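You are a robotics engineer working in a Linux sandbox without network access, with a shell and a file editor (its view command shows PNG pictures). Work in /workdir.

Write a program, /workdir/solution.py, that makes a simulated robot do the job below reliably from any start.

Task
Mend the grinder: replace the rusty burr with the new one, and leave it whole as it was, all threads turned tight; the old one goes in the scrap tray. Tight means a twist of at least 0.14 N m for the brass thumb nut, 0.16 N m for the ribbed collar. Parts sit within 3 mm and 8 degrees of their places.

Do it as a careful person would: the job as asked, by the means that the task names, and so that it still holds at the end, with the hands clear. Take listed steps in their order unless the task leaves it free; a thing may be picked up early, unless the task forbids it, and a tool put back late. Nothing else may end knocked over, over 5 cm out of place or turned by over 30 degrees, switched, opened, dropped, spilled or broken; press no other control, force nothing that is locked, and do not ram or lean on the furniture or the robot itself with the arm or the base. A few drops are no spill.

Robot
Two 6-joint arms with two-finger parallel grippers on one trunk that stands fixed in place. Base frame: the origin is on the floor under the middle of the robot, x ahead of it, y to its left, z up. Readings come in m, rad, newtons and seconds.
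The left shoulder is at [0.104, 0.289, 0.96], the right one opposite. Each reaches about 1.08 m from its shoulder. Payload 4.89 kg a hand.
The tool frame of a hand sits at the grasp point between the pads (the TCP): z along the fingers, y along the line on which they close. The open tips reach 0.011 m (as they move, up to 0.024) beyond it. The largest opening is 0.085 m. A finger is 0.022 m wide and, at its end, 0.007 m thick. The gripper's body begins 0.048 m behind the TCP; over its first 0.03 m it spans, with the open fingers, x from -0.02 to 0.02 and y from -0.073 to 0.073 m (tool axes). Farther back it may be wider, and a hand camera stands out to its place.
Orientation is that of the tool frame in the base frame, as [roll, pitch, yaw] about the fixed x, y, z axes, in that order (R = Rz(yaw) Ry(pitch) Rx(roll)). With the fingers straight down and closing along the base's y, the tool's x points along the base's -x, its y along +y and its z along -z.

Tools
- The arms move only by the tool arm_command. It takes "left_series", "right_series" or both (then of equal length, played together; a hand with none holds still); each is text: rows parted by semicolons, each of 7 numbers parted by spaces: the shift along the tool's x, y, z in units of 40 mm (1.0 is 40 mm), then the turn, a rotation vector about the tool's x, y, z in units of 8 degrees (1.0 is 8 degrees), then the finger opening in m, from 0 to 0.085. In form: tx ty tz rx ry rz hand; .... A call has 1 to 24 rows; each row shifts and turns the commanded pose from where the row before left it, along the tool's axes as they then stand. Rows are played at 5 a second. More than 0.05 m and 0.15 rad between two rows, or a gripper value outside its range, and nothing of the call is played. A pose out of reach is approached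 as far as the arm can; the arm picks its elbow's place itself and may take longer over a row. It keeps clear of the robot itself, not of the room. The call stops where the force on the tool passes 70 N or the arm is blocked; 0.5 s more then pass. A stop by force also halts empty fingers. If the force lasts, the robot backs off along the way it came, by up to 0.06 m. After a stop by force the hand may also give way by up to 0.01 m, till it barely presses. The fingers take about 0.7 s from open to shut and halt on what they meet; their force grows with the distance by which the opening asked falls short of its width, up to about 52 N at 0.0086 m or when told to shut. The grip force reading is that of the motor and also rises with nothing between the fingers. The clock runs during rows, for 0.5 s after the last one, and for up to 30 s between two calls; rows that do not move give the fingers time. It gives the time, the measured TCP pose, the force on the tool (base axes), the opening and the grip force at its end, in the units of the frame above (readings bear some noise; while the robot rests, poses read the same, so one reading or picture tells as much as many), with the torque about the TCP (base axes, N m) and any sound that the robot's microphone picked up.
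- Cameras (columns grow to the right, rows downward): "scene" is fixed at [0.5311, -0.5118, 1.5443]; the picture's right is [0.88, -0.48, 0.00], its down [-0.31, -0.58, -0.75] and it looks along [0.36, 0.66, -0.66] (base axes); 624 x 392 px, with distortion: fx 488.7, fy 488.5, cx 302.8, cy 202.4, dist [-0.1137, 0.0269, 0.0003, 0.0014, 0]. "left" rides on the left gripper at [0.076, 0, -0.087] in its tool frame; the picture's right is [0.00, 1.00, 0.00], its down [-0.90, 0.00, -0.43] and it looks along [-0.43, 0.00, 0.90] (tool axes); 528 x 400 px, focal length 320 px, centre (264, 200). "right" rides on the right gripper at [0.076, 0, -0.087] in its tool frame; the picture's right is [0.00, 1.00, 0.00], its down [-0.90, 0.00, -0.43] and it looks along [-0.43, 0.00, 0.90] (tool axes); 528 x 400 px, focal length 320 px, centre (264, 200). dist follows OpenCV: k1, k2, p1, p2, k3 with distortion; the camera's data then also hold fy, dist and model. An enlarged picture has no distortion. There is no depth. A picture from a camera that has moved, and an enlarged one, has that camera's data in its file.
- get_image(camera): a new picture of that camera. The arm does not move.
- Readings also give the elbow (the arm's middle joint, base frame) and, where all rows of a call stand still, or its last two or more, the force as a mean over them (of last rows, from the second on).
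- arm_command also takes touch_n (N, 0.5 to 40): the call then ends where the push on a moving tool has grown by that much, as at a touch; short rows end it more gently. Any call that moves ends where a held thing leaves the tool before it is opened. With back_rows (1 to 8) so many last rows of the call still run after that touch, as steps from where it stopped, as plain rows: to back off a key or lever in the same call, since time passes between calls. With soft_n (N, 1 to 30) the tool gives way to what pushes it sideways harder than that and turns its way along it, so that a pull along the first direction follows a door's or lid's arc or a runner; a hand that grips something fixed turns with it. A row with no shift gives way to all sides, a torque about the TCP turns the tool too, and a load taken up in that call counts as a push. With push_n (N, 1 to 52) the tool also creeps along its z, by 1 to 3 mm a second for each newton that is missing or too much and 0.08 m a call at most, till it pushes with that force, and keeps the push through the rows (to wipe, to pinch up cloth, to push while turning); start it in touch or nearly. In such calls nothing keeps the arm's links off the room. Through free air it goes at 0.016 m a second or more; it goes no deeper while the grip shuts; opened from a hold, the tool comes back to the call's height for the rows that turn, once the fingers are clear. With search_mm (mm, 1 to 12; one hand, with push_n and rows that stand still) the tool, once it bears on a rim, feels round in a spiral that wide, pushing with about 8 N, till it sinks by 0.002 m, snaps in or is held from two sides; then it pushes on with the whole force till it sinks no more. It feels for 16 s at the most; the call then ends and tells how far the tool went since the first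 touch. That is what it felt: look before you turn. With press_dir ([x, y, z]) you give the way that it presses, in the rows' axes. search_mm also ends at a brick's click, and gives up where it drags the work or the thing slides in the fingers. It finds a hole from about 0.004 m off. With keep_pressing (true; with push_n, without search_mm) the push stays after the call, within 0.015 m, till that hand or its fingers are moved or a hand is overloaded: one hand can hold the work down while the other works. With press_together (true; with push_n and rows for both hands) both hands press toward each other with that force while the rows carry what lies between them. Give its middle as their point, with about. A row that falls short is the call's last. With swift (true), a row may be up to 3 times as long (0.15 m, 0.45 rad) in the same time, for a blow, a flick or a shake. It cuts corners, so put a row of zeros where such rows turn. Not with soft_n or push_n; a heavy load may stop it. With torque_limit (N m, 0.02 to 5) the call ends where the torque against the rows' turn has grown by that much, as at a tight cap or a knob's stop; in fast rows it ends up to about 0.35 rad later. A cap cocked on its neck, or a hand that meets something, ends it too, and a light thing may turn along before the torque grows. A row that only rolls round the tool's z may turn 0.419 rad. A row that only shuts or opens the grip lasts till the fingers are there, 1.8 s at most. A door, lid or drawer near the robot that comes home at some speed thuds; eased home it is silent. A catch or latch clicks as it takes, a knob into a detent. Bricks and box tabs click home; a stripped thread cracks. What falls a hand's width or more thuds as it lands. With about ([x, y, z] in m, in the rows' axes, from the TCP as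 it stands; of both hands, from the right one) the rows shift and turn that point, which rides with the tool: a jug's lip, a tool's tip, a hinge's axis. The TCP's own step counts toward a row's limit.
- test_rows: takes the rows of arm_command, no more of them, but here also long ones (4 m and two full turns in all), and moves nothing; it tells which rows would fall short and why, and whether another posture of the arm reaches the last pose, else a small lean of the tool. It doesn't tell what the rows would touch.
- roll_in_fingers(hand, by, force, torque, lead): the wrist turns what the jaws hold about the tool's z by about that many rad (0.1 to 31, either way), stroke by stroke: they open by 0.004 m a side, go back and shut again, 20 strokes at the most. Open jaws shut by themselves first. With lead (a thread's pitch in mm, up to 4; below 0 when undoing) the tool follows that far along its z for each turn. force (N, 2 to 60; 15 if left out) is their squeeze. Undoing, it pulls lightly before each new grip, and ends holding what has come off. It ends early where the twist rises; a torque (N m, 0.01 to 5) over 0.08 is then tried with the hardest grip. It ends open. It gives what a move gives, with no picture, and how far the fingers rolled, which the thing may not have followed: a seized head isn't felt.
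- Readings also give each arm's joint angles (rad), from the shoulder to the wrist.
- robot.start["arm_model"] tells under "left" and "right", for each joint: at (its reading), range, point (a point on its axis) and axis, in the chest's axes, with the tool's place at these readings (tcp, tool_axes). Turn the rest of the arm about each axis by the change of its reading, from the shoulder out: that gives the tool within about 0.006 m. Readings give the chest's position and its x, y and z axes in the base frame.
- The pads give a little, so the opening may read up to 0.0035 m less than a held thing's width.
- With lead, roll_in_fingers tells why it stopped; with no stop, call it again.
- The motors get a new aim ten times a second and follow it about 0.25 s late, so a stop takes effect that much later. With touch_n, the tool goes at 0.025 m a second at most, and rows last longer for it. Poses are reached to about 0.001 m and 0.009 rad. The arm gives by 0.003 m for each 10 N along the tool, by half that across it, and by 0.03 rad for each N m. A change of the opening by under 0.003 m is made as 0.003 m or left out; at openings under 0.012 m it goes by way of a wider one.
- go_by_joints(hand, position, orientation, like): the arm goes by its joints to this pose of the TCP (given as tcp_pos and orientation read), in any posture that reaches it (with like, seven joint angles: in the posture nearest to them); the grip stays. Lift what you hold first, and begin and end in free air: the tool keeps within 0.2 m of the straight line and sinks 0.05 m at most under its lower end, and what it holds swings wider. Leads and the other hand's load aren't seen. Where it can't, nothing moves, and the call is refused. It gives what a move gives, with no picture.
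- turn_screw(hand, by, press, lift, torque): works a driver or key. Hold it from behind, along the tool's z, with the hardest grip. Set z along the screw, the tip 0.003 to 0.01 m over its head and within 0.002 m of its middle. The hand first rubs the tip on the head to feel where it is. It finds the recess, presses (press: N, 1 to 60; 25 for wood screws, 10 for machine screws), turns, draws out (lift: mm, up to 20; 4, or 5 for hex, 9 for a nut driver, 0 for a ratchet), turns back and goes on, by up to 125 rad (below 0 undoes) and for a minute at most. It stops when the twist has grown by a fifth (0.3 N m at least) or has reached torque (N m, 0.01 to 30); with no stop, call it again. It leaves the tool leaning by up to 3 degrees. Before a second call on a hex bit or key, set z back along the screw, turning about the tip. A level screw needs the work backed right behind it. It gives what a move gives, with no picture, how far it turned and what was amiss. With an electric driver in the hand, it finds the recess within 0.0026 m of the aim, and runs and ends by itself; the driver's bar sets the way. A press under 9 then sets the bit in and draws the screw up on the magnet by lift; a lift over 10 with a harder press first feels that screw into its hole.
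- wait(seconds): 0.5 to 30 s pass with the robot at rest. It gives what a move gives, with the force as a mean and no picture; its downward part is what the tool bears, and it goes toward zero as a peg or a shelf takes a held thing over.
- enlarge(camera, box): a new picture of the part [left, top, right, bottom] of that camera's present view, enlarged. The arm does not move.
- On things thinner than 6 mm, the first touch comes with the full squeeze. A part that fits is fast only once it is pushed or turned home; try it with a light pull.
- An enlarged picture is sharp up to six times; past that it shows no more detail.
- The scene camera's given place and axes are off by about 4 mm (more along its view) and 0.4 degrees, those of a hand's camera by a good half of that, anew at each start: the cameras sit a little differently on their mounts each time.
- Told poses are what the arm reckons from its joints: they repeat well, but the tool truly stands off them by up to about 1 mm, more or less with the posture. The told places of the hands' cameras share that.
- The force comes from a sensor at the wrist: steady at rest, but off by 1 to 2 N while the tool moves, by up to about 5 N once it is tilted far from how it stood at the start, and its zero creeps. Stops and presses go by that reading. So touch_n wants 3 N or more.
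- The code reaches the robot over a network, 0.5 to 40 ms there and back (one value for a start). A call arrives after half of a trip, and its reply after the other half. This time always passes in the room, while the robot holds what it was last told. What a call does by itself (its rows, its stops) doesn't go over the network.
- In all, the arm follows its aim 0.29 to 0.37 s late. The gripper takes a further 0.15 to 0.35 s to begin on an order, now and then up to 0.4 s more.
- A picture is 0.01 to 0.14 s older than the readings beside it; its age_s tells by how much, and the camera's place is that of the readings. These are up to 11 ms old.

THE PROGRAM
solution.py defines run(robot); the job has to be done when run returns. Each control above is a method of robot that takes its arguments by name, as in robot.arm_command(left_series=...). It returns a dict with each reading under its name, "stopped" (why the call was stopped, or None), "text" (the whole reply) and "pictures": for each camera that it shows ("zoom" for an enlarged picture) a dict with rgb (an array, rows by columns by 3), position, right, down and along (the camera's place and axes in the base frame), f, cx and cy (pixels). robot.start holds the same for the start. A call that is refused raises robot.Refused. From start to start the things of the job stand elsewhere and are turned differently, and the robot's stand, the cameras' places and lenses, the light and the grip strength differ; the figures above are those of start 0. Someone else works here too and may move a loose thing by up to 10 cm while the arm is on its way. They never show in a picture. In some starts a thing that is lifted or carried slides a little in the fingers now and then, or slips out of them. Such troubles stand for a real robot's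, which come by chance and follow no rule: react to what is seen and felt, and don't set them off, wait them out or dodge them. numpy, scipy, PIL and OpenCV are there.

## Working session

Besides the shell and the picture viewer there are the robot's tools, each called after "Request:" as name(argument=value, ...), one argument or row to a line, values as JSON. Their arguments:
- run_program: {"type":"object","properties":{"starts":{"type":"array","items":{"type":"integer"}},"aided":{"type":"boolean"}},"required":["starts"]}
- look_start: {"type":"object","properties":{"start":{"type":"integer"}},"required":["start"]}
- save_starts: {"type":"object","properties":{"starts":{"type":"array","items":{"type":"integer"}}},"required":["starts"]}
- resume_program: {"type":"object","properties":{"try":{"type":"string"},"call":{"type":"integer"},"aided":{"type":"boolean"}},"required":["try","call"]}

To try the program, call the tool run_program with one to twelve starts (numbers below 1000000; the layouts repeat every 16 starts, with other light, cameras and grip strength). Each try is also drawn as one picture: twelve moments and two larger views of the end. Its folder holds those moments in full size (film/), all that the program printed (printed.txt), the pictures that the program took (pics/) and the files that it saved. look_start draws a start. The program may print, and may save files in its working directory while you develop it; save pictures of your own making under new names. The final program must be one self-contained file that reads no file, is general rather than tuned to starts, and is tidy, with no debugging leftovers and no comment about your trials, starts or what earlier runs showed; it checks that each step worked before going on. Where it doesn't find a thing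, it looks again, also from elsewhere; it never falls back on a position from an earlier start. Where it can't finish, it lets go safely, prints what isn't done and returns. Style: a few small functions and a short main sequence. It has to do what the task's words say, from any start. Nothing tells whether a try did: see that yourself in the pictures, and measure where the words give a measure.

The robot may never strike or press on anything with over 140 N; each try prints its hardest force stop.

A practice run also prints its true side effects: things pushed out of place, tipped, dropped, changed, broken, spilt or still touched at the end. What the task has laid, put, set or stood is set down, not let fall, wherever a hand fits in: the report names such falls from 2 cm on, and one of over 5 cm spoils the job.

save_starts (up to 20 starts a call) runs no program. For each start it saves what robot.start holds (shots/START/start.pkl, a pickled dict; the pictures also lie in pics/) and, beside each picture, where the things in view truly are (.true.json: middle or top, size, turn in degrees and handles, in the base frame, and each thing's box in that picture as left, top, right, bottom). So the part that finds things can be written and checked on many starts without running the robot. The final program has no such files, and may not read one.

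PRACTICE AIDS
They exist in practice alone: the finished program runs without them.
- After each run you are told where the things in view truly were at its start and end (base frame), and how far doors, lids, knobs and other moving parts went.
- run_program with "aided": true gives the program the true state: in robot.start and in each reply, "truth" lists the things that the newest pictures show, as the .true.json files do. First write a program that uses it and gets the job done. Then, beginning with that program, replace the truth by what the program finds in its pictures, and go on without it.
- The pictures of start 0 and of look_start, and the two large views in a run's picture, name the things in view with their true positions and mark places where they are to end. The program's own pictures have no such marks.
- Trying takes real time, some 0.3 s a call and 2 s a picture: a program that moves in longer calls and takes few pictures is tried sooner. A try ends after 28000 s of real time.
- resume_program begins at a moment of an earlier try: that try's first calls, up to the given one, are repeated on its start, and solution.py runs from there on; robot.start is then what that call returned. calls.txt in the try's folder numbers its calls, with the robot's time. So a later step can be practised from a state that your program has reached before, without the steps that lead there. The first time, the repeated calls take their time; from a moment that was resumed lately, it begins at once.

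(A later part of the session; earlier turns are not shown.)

View /workdir/dev/o.png

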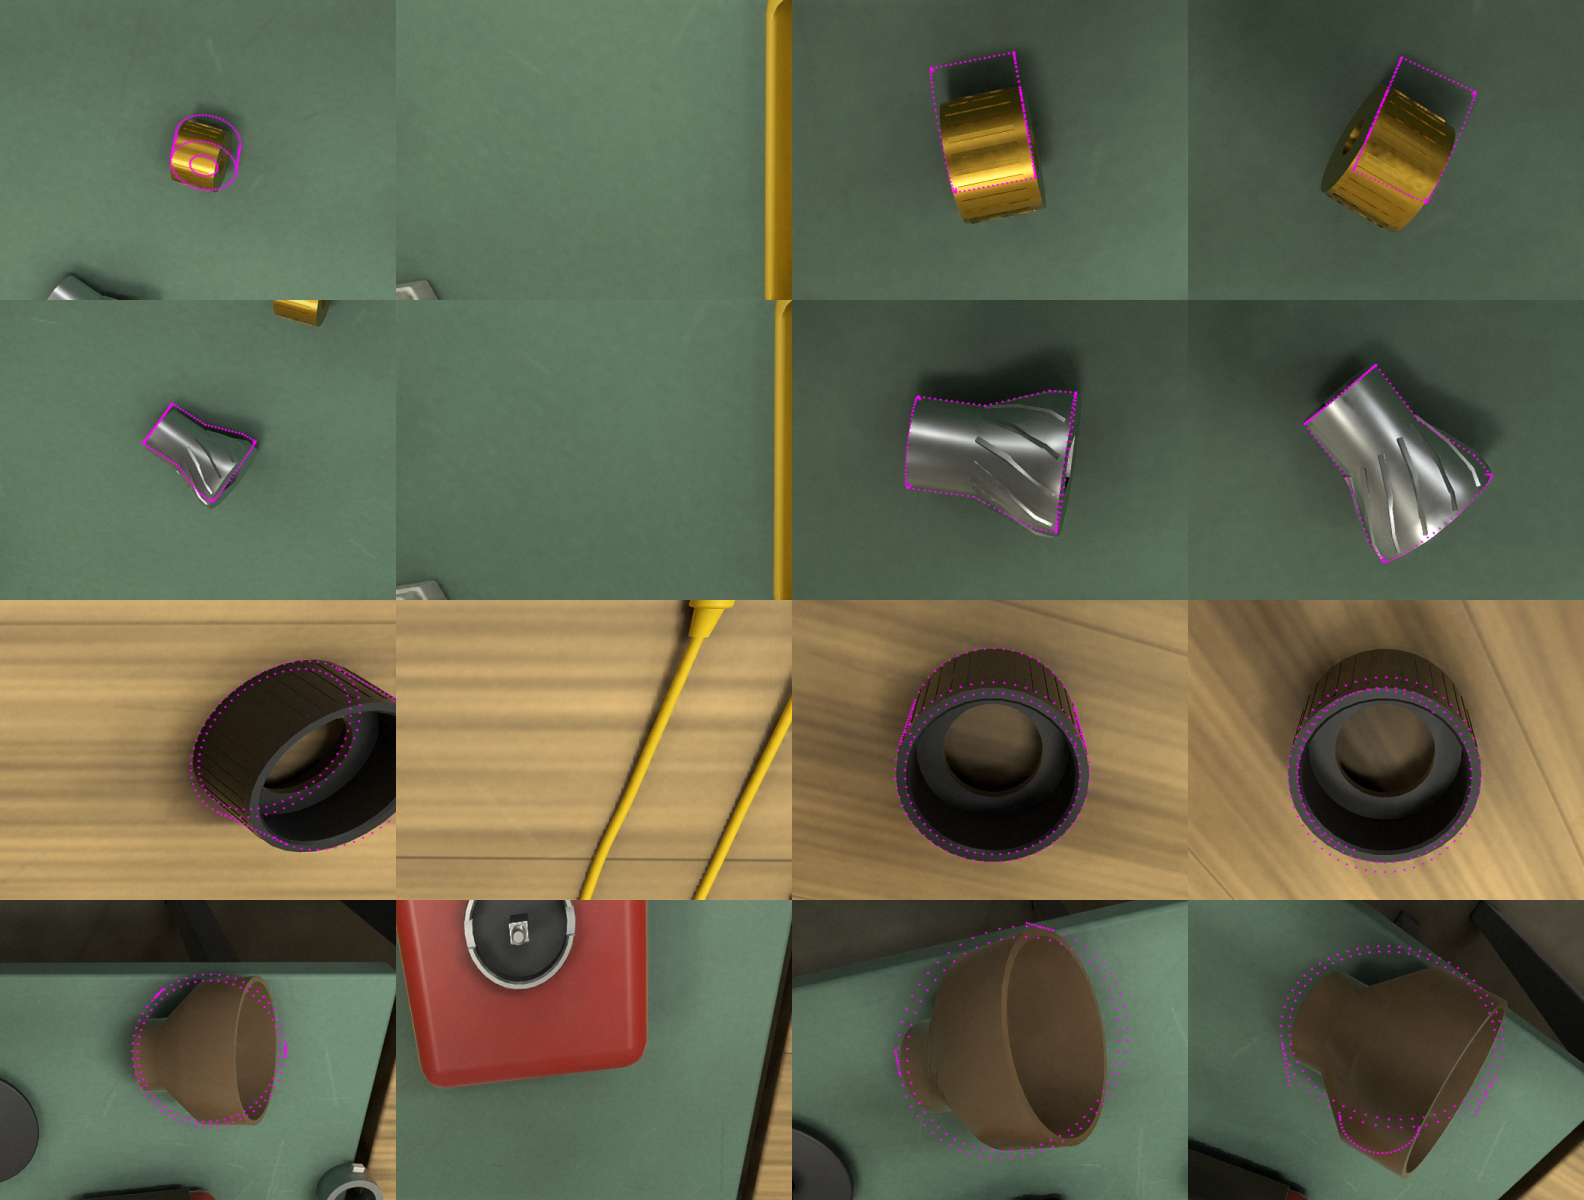

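```bash
cd /workdir; wc -l dev/main.py; sed -n 1,420p dev/main.py
```

```text
979 dev/main.py
"""Mends the coffee grinder: strips it to its shaft, swaps the burr and builds it up again.

Poses are 4x4 matrices in the base frame. A part's pose lies in the middle of its top face.
"""
import itertools
from dataclasses import dataclass

import cv2
import numpy as np
from numpy.linalg import inv, norm
from scipy.spatial.transform import Rotation

TABLE = 0.74            # height of the bench top
BODY_TOP = 0.098        # the grinder's housing, over the bench
STUD_TOP = 0.136        # the tip of its shaft, over the bench
TRAY_FLOOR = 0.004
TRAY_SIZE = np.array([0.130, 0.104])
WOOD = (0.335, -0.06, -0.275)   # the tint of the side table, against that of the green bench
WIDE_OPEN = 0.085
TRIES = 6


class Mishap(Exception):
    """A step went wrong, and may be tried again."""


# ---------------------------------------------------------------- geometry

def frame(shift=(0, 0, 0), turn=(0, 0, 0)):
    pose = np.eye(4)
    pose[:3, :3], pose[:3, 3] = Rotation.from_rotvec(turn).as_matrix(), shift
    return pose


def upright(place, yaw=0.0):
    return frame(place, (0, 0, yaw))


def downward(yaw, tilt):
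    """The tool with its fingers down and its camera behind them, leaning toward yaw by tilt."""
    return frame(turn=(0, 0, yaw)) @ frame(turn=(0, np.pi - tilt, 0))


def raised(pose, by):
    return frame((0, 0, by)) @ pose


def apply(pose, points):
    return points @ pose[:3, :3].T + pose[:3, 3]


def heading(pose):
    return np.arctan2(pose[1, 0], pose[0, 0])


def slant(pose):
    return np.arccos(min(1.0, abs(pose[2, 2])))


def wrap(angle):
    return (angle + np.pi) % (2 * np.pi) - np.pi


def circle(radius, centre=(0, 0, 0), count=60):
    """Outlines are arrays of short strokes, each a pair of points."""
    angles = np.arange(count)[:, None] * 2 * np.pi / count + [0, 0.001]
    return centre + radius * np.stack([np.cos(angles), np.sin(angles), 0 * angles], -1)


def line(start, end, count=10):
    shares = np.linspace(0, 1, count)[:, None, None] + [[0], [0.001]]
    return start + shares * np.subtract(end, start)


def repeated(outline, times):
    return np.vstack([apply(upright((0, 0, 0), 2 * np.pi * k / times), outline) for k in range(times)])


# ---------------------------------------------------------------- the things

@dataclass(eq=False)
class Part:
    name: str
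    outline: np.ndarray         # the round edges of its top face
    underside: np.ndarray       # those of its foot
    profile: np.ndarray         # radius and height of its side, from the top face down
    seat: float                 # its top face over the bench, when fitted
    width: float = 0.0          # between the pads
    depth: float = 0.0          # of the fingertips under its top face
    aside: float = 0.0          # of the grip from its axis
    ways: int = 4               # in how many turned positions it may be fitted
    key: np.ndarray = None      # the edges that show how it is turned
    brown: bool = False
    pitch: float = 0.0          # of its thread
    travel: float = 0.0         # from the thread's start to its seat
    twist: float = 0.0          # what counts as tight, N m
    tight: bool = False
    measured: bool = False      # whether seat is as the camera saw it before the part came off
    pose: np.ndarray = None

    def __post_init__(self):
        self.radius, self.height = abs(self.profile).max(0)
        self.middle = np.array([0, 0, -self.height / 2])
        self.size = np.hypot(self.radius, self.height / 2)

    def silhouette(self, eye):
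        """The edges that show from a point in the part's frame."""
        x, y, z = eye
        strokes = [self.outline, self.underside]
        for (r0, z0), (r1, z1) in zip(self.profile, self.profile[1:]):
            grazing = (r0 - (z - z0) * (r1 - r0) / (z0 - z1)) / max(np.hypot(x, y), 1e-6)
            for turn in np.arccos(grazing) * np.array([1, -1]) if abs(grazing) < 1 else ():
                side = line((r0, 0, z0), (r1, 0, z1), int(12 * (z0 - z1) / self.radius) + 2)
                strokes.append(apply(upright((0, 0, 0), np.arctan2(y, x) + turn), side))
        strokes = np.vstack(strokes)
        rays = strokes[:, :1] + np.linspace(0.003, 2 * self.size, 16)[:, None] * eye / norm(eye)
        solid = np.interp(-rays[..., 2], -self.profile[:, 1], self.profile[:, 0], left=0, right=0)
        return strokes[np.all(norm(rays[..., :2], axis=2) > solid - 0.0005, axis=1)]


def shape(top, foot, *profile):
    """A round part's edges and profile, from radii and depths in mm."""
    profile = np.array(profile) * (0.001, -0.001)
    return [np.vstack([circle(0.001 * radius, (0, 0, level), 60 if radius > 5 else 30) for radius in radii])
            for radii, level in ((top, 0), (foot, profile[-1, 1]))] + [profile]


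def make_parts():
    """The bare neck, the stack on it from the bottom up, and the new burr."""
    hole = repeated(line((0.00442, -0.0035, 0), (0.00442, 0.0035, 0)), 4)
    corners = [(0.0208, -0.004, -0.011), (0.024, -0.004, -0.011), (0.024, 0.004, -0.011), (0.0208, 0.004, -0.011)]
    lug = np.vstack([line(a, b, 5) for a, b in zip(corners, corners[1:])])
    cone = shape([8.8], [13.5], (8.8, 0), (8.8, 13), (13.2, 25), (13.5, 30))
    burr = dict(seat=0.125, width=0.017, depth=0.013, key=hole)
    parts = [
        Part('neck', *shape([23.6, 21.8], [25], (25, 0), (25, 11)), 0.1088),
        Part('rusty burr', *cone, brown=True, **burr),
        Part('thumb nut', *shape([10.5, 3.3], [10.5, 4.4], (10.5, 0), (10.5, 14)), 0.139,
             width=0.0205, depth=0.012, brown=True, pitch=0.001, travel=0.0064, twist=0.14),
        Part('ring burr', *shape([20.4, 15.3], [20.4, 15.3], (20.4, 0), (20.4, 25)), 0.120,
             width=0.039, depth=0.008, ways=2, key=lug),
        Part('collar', *shape([28.8, 22.4], [28.8, 25.9], (28.8, 0), (28.8, 37)), 0.1364,
             width=0.056, depth=0.022, pitch=0.002, travel=0.005, twist=0.16),
        Part('hopper', *shape([41.8, 38.8], [20.5], (41.8, 0), (41.8, 28), (21, 56), (20.5, 70)), 0.194,
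             width=0.005, depth=0.025, aside=0.040, ways=1, brown=True),
        Part('lid', *shape([42.9], [42.9], (42.9, 0), (42.9, 8.5)), 0.1955, width=0.023, depth=-0.003, ways=1),
        Part('new burr', *cone, **burr),
    ]
    parts[4].outline[60:, :, 2] = -0.0014
    return parts


HOUSING = np.array([0.115, 0.150])
BUTTON = (0, -0.048, BODY_TOP)      # in the grinder's frame, which lies on its axis, at the bench
FINGERTIPS = np.vstack([line(np.multiply(a, (1, side, 1)), np.multiply(b, (1, side, 1)))
                        for side in (1, -1) for a, b in (
                            ((0.0097, 0.0445, 0.0092), (0.0097, 0.048, 0.0092)),
                            ((-0.006, 0.0427, 0.011), (0.007, 0.0427, 0.011)),
                            ((-0.011, 0.0427, 0.004), (-0.011, 0.0427, -0.008)),
                            ((0.011, 0.0491, 0.007), (0.011, 0.0491, 0.001)))])
OVERLOOKS = ((-0.1, -0.05, 0, 0.2), (0.04, 0, 0, 0), (-0.03, -0.2, 0.3, 0.2), (0, 0.12, -0.6, 0.2))
WRIST = np.array([0, 0, -0.242])
CAMERA = frame((0.076, 0, -0.087), (0, -0.4438, 0)) @ frame(turn=(0, 0, np.pi / 2))


# ---------------------------------------------------------------- pictures

def sample(image, pixels):
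    pixels = pixels.astype(np.float32) - 0.5
    return cv2.remap(image, pixels[..., 0], pixels[..., 1], cv2.INTER_LINEAR, borderValue=(np.nan,) * 3)


def edge_field(image, blur):
    """Per pixel, the direction across an edge as a doubled angle; near zero where there is none."""
    down, right = np.nan_to_num(np.gradient(cv2.GaussianBlur(image, (0, 0), blur), axis=(0, 1)))
    field = ((right + 1j * down) ** 2).sum(2) / ((right ** 2 + down ** 2).sum(2) + (1.6 / blur) ** 2)
    return np.dstack([field.real, field.imag]).astype(np.float32)


def crossing(strokes):
    """What edge_field holds where an edge runs along these flat strokes."""
    along = (strokes[..., 1, :2] - strokes[..., 0, :2]) @ [1, 1j]
    doubled = -(along / abs(along)) ** 2
    return np.stack([doubled.real, doubled.imag], -1)


def match(field, strokes):
    """Per pixel of an edge_field, how well flat strokes laid round it (in pixels) agree with the edges."""
    half = int(abs(strokes[..., :2]).max()) + 2
    kernel = np.zeros((2 * half + 1, 2 * half + 1, 2), np.float32)
    columns, rows = np.round(strokes[:, 0, :2].T).astype(int) + half
    np.add.at(kernel, (rows, columns), crossing(strokes) / len(strokes))
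    return sum(cv2.filter2D(field[..., k], -1, kernel[..., k], borderType=cv2.BORDER_CONSTANT) for k in (0, 1))


class View:
    """A picture, with the pose of the camera that took it."""

    def __init__(self, picture, camera):
        self.camera, self.focal = camera, picture['f']
        self.centre = np.array([picture['cx'], picture['cy']])
        self.rgb = cv2.GaussianBlur(picture['rgb'].astype(np.float32), (0, 0), 1.0)

    def pixel(self, points):
        seen = apply(inv(self.camera), points)
        return self.centre + self.focal * seen[..., :2] / seen[..., 2:]

    def scale(self, pose):
        """Pixels per metre at this pose."""
        return self.focal / norm(pose[:3, 3] - self.camera[:3, 3])

    def grid(self, centre, half, cell):
        """A level grid of points round centre, and their colours."""
        steps = np.arange(-round(half / cell), round(half / cell) + 1) * cell
        points = centre + np.stack(np.broadcast_arrays(steps[None], steps[:, None], 0), -1)
        return points, sample(self.rgb, self.pixel(points))

    def search(self, outline, centre, spread, cell=None):
        """The likely places of a level, round outline within spread of centre, the best first."""
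        cell = cell or np.clip(spread / 40, 0.0003, 0.0008)
        points, colours = self.grid(centre, spread + abs(outline[..., :2]).max() + 4 * cell, cell)
        score = match(edge_field(colours, 0.8), outline / cell)
        peaks = (score == cv2.dilate(score, np.ones((9, 9)))) & (score > 0.3)
        return points[peaks][np.argsort(-score[peaks])[:30]]

    def sweep(self, outline, pose, spans):
        """The best of a grid of poses: so far each way along and about the axes of this one."""
        step, lever = 0.0006, norm(outline, axis=2).max()
        counts = 2 * np.ceil(np.multiply(spans, [1, 1, 1, lever, lever, lever]) / step).astype(int) + 1
        grid = np.array(list(itertools.product(*(np.linspace(-s, s, n) for s, n in zip(spans, counts)))))
        turned = np.einsum('gij,nkj->gnki', Rotation.from_rotvec(grid[:, 3:]).as_matrix(), outline)
        strokes = self.pixel(apply(pose, turned + grid[:, None, None, :3]))
        field = edge_field(self.rgb, max(0.5, 0.4 * step * self.scale(pose)))
        score = np.nan_to_num(sample(field, strokes[:, :, 0]) * crossing(strokes)).sum(2).mean(1)
        return pose @ frame(*np.split(grid[score.argmax()], 2))

    def edges(self, strokes, reach):
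        """For each stroke: the nearest strong edge within reach (pixels), its normal and its contrast."""
        pixels = self.pixel(strokes)
        along = pixels[:, 1] - pixels[:, 0]
        along /= norm(along, axis=1, keepdims=True)
        normal, steps = along[:, ::-1] * [1, -1], np.arange(-int(reach) - 3, int(reach) + 4)
        across = pixels[:, :1] + normal[:, None] * steps[:, None]
        profile = sum(sample(self.rgb, across + k * along[:, None]) for k in (-2, 0, 2)) / 3
        slope = np.nan_to_num(norm(profile[:, 2:] - profile[:, :-2], axis=2))
        left, middle, right, steps = slope[:, :-2], slope[:, 1:-1], slope[:, 2:], steps[2:-2]
        peaks = middle * (middle >= np.maximum(left, right))
        best = np.arange(len(strokes)), (peaks * np.exp(-0.5 * (steps / reach) ** 2)).argmax(1)
        between = 0.5 * (left - right)[best] / np.minimum((left + right - 2 * middle)[best], -1e-6)
        return pixels[:, 0] + normal * (steps[best[1]] + between.clip(-1, 1))[:, None], normal, peaks[best]

    def fit(self, outline, pose, slack):
        """Snaps an outline to the edges, with this slack along and about its axes.

        Gives the pose and the share of the outline that lies on an edge.
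        """
        change, scale, stiffness = np.zeros(6), self.scale(pose), np.maximum(slack, 1e-5) ** -2.0

        def misses(change):
            placed = apply(pose @ frame(*np.split(change, 2)), outline[:, 0])
            return ((self.pixel(placed) - found) * normal).sum(1) / scale

        for reach in (0.001, 0.0007, 0.0005):
            found, normal, contrast = self.edges(apply(pose @ frame(*np.split(change, 2)), outline), reach * scale)
            for width in reach / np.array([2, 3, 4]):
                miss = misses(change)
                slopes = np.array([misses(change + nudge) - miss for nudge in 1e-5 * np.eye(6)]) / 1e-5
                weights = (np.minimum(contrast / 5, 1) / (1 + (miss / width) ** 2) / 0.0003) ** 2
                change -= np.linalg.solve(slopes * weights @ slopes.T + np.diag(stiffness),
                                          slopes @ (weights * miss) + stiffness * change)
        near = max(0.0002, 0.5 / scale, 0.005 * np.ptp(outline[..., 0]))
        return pose @ frame(*np.split(change, 2)), np.mean((abs(misses(change)) < near) & (contrast > 2))

    def shows(self, part, guess):
        """The pose of the part if it is about at guess, else None."""
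        starts = [guess] + [upright(place, heading(guess)) for rise in (0, -0.002, 0.002)
                            for place in self.search(part.outline, raised(guess, rise)[:3, 3], 0.01)[:1]]
        fits = [self.fit(part.outline, start, (0.005, 0.005, 0.005, 0.05, 0.05, 0)) for start in starts]
        pose, share = next(fit for fit in fits if fit[1] > max(share for _, share in fits) - 0.03)
        if part.key is not None:
            x, y, _ = apply(inv(pose), self.camera[:3, 3])
            pose = self.sweep(part.key, pose @ upright((0, 0, 0), np.arctan2(y, x)), (0, 0, 0, 0, 0, np.pi / part.ways))
            pose, share = self.fit(np.vstack([part.outline, part.key]), pose, (0.005, 0.005, 0.005, 0.05, 0.05, 0.1))
        face = apply(pose, 0.95 * part.outline[None, :60, 0])
        red, _, blue = np.median(np.nan_to_num(sample(self.rgb, self.pixel(face)))[0], axis=0)
        near = norm((pose - guess)[:3, 3]) < 0.015
        return pose if near and share > 0.6 and (red > 1.4 * blue) == part.brown else None

    def snap(self, part, pose):
        """As fit, for a whole part that lies anyhow."""
        for _ in range(3):
            outline = part.silhouette(apply(inv(pose), self.camera[:3, 3]))
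            pose, share = self.fit(outline, pose, (0.005, 0.005, 0.005, 0.1, 0.1, 0))
        return pose, share

    def tumbled(self, part, centre):
        """As fit, for a part that has its middle near centre and may be any way up."""
        cell, eye = part.size / 25, self.camera[:3, 3]
        points, colours = self.grid(centre, 1.8 * part.size, cell)
        field, options = edge_field(colours, 1.0), []
        for k, level in enumerate(np.linspace(1, -1, 400)):
            pose = upright(centre, 2.4 * k) @ frame(turn=(0, np.arccos(level), 0)) @ frame(-part.middle)
            rays = apply(pose, part.silhouette(apply(inv(pose), eye))) - eye
            score = match(field, (eye - centre + rays * (centre - eye)[2] / rays[..., 2:]) / cell)
            options.append((score.max(), frame(points.reshape(-1, 3)[score.argmax()] - centre) @ pose))
        best = sorted(options, key=lambda option: -option[0])[:6]
        return max((self.snap(part, pose) for _, pose in best), key=lambda fit: fit[1])


def find_grinder(picture):
    """Roughly where the grinder stands: the largest red patch in a picture of the scene camera."""
    red, green, blue = np.moveaxis(cv2.GaussianBlur(picture['rgb'].astype(np.float32), (0, 0), 1.0), 2, 0)
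    mask = cv2.morphologyEx(np.uint8(red > 2 * np.maximum(green, blue) + 8), cv2.MORPH_OPEN, np.ones((3, 3)))
    count, _, stats, middles = cv2.connectedComponentsWithStats(mask)
    if count < 2 or stats[1:, cv2.CC_STAT_AREA].max() < 400:
        return None
    lens = np.array([[picture['f'], 0, picture['cx']], [0, picture.get('fy', picture['f']), picture['cy']], [0, 0, 1]])
    middle = middles[1 + stats[1:, cv2.CC_STAT_AREA].argmax()]
    x, y = cv2.undistortPoints(middle[None, None], lens, picture.get('dist')).ravel()
    ray = x * picture['right'] + y * picture['down'] + picture['along']
    place = picture['position'] + ray * (TABLE + 0.7 * BODY_TOP - picture['position'][2]) / ray[2]
    return upright((*place[:2], TABLE), -np.pi / 2)


def find_heading(view, grinder):
    """The grinder's pose, turned to fit the straight edges of its red housing and the place of its button."""
    def redness(colours):
        return (colours[..., 0] - colours[..., 1]) / (colours[..., 0] + colours[..., 1] + 30)

    _, colours = view.grid(grinder[:3, 3] + (0, 0, BODY_TOP), 0.11, 0.001)
    down, right = np.nan_to_num(np.gradient(cv2.GaussianBlur(redness(colours), (0, 0), 2.0)))
    slope = (right + 1j * down)[np.hypot(right, down) > 0.02]
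    yaws = np.radians(np.arange(0, 90, 0.2))
    votes = np.exp(30 * (np.cos(4 * (np.angle(slope) - yaws[:, None])) - 1)) @ abs(slope) ** 2

    def button(pose):
        disc, ring = (np.nan_to_num(redness(sample(view.rgb, view.pixel(apply(pose, circle(radius, BUTTON)))))).mean()
                      for radius in (0.003, 0.013))
        return ring - disc + 0.05 * np.cos(heading(pose) - heading(grinder))

    return max((upright(grinder[:3, 3], yaws[votes.argmax()] + k * np.pi / 2) for k in range(4)), key=button)


def find_tray(view, centre):
    """The pose of the scrap tray's floor: a yellow rectangle of the right size, seen whole."""
    points, colours = view.grid((*centre[:2], TABLE + 0.02), 0.5, 0.002)
    red, green, blue = np.moveaxis(np.nan_to_num(colours), 2, 0)
    yellow = np.uint8((green > 2.2 * blue + 5) & (red > green) & (red < 1.7 * green))
    for contour in cv2.findContours(yellow, cv2.RETR_EXTERNAL, cv2.CHAIN_APPROX_SIMPLE)[0]:
        middle, sides, angle = cv2.minAreaRect(contour)
        if abs(0.002 * np.sort(sides)[::-1] - TRAY_SIZE).max() < 0.018:
            place = points[0, 0, :2] + 0.002 * np.array(middle)
            return upright((*place, TABLE + TRAY_FLOOR), np.radians(angle + 90 * (sides[1] > sides[0])))
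    return None


def find_room(view, centre):
    """Places on the green bench and the wooden table beside it, each with how far it is bare round them."""
    points, colours = view.grid((*centre[:2], TABLE), 0.4, 0.002)
    tint = np.log(np.nan_to_num(colours) + 4)
    tint -= tint.mean(2, keepdims=True)
    tint -= np.median(tint[tint[..., 1] - tint[..., 0] > 0.08], axis=0)
    room = np.zeros(tint.shape[:2])
    for shade, spread in ((0, 0.09), (WOOD, 0.05)):
        bare = np.pad(np.uint8(norm(tint - shade, axis=2) < spread), 1)
        for rim in cv2.findContours(bare, cv2.RETR_EXTERNAL, cv2.CHAIN_APPROX_SIMPLE)[0]:
            if cv2.contourArea(rim) > 6000:
                top = cv2.fillConvexPoly(0 * bare, cv2.convexHull(rim), 1)
                to_things, to_rim = (0.002 * cv2.distanceTransform(mask, cv2.DIST_L2, 5) for mask in (bare, top))
                room = np.maximum(room, np.minimum(to_things, to_rim - 0.018)[1:-1, 1:-1])
    return points[::5, ::5].reshape(-1, 3), room[::5, ::5].ravel()


# ---------------------------------------------------------------- the arm

def fingertip(opening):
    """How far the fingertips reach beyond the TCP."""
    return np.interp(opening, (0.02, 0.039, 0.056, 0.085), (0.024, 0.0215, 0.018, 0.011))


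def hull(opening):
    """Points on the fingers, their links, the gripper's body and the camera, in the tool frame."""
    half = opening / 2
    boxes = ((0, 0.011, half + 0.008, fingertip(opening)), (0, 0.018, half + 0.02, -0.015),
             (0, 0.02, half + 0.032, -0.03), (0, 0.04, 0.073, -0.06), (0.08, 0.03, 0.035, -0.06))
    return np.array([(x + dx * i, dy * j, z) for x, dx, dy, z in boxes for i in (-1, 0, 1) for j in (-1, -0.5, 0.5, 1)])


class Hand:
    """One arm, with its gripper and its camera."""

    def __init__(self, robot, side):
        self.robot, self.side, self.mount = robot, side, CAMERA
        self.outward = 1 if side == 'left' else -1
        self.shoulder = np.array([0.06, 0.42 * self.outward, 0.96])
        self.opening, self.part, self.hold = WIDE_OPEN, None, None
        self.note(robot.start, True)

    def note(self, reply, aimless=False):
        self.reply = reply
        self.pose = frame(self.read('tcp_pos'), Rotation.from_euler('xyz', self.read('orientation')).as_rotvec())
        stop = reply['stopped'] or ('a pose is out of reach' if 'out of reach' in reply['text'] else '')
        if aimless or stop:
            self.aim = self.pose
        return stop

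    def read(self, name):
        return self.reply[f'{self.side}_{name}']

    def bearing(self, pose):
        x, y, _ = pose[:3, 3] - self.shoulder
        return np.arctan2(y, x)

    def posture(self, pose):
        """For the tool at pose: how far the arm is stretched, how the wrist leans outward, and its spin."""
        x, y, z = apply(pose, WRIST) - self.shoulder
        out = np.sqrt(max(0.0, x * x + y * y - 0.133 ** 2))
        tool = frame(turn=(0, 0, -np.arctan2(y, x) - self.outward * np.arctan2(0.133, out))) @ pose
        lean = np.arctan2(tool[0, 2], -tool[2, 2])
        link = np.array([np.cos(lean), 0, np.sin(lean)])
```

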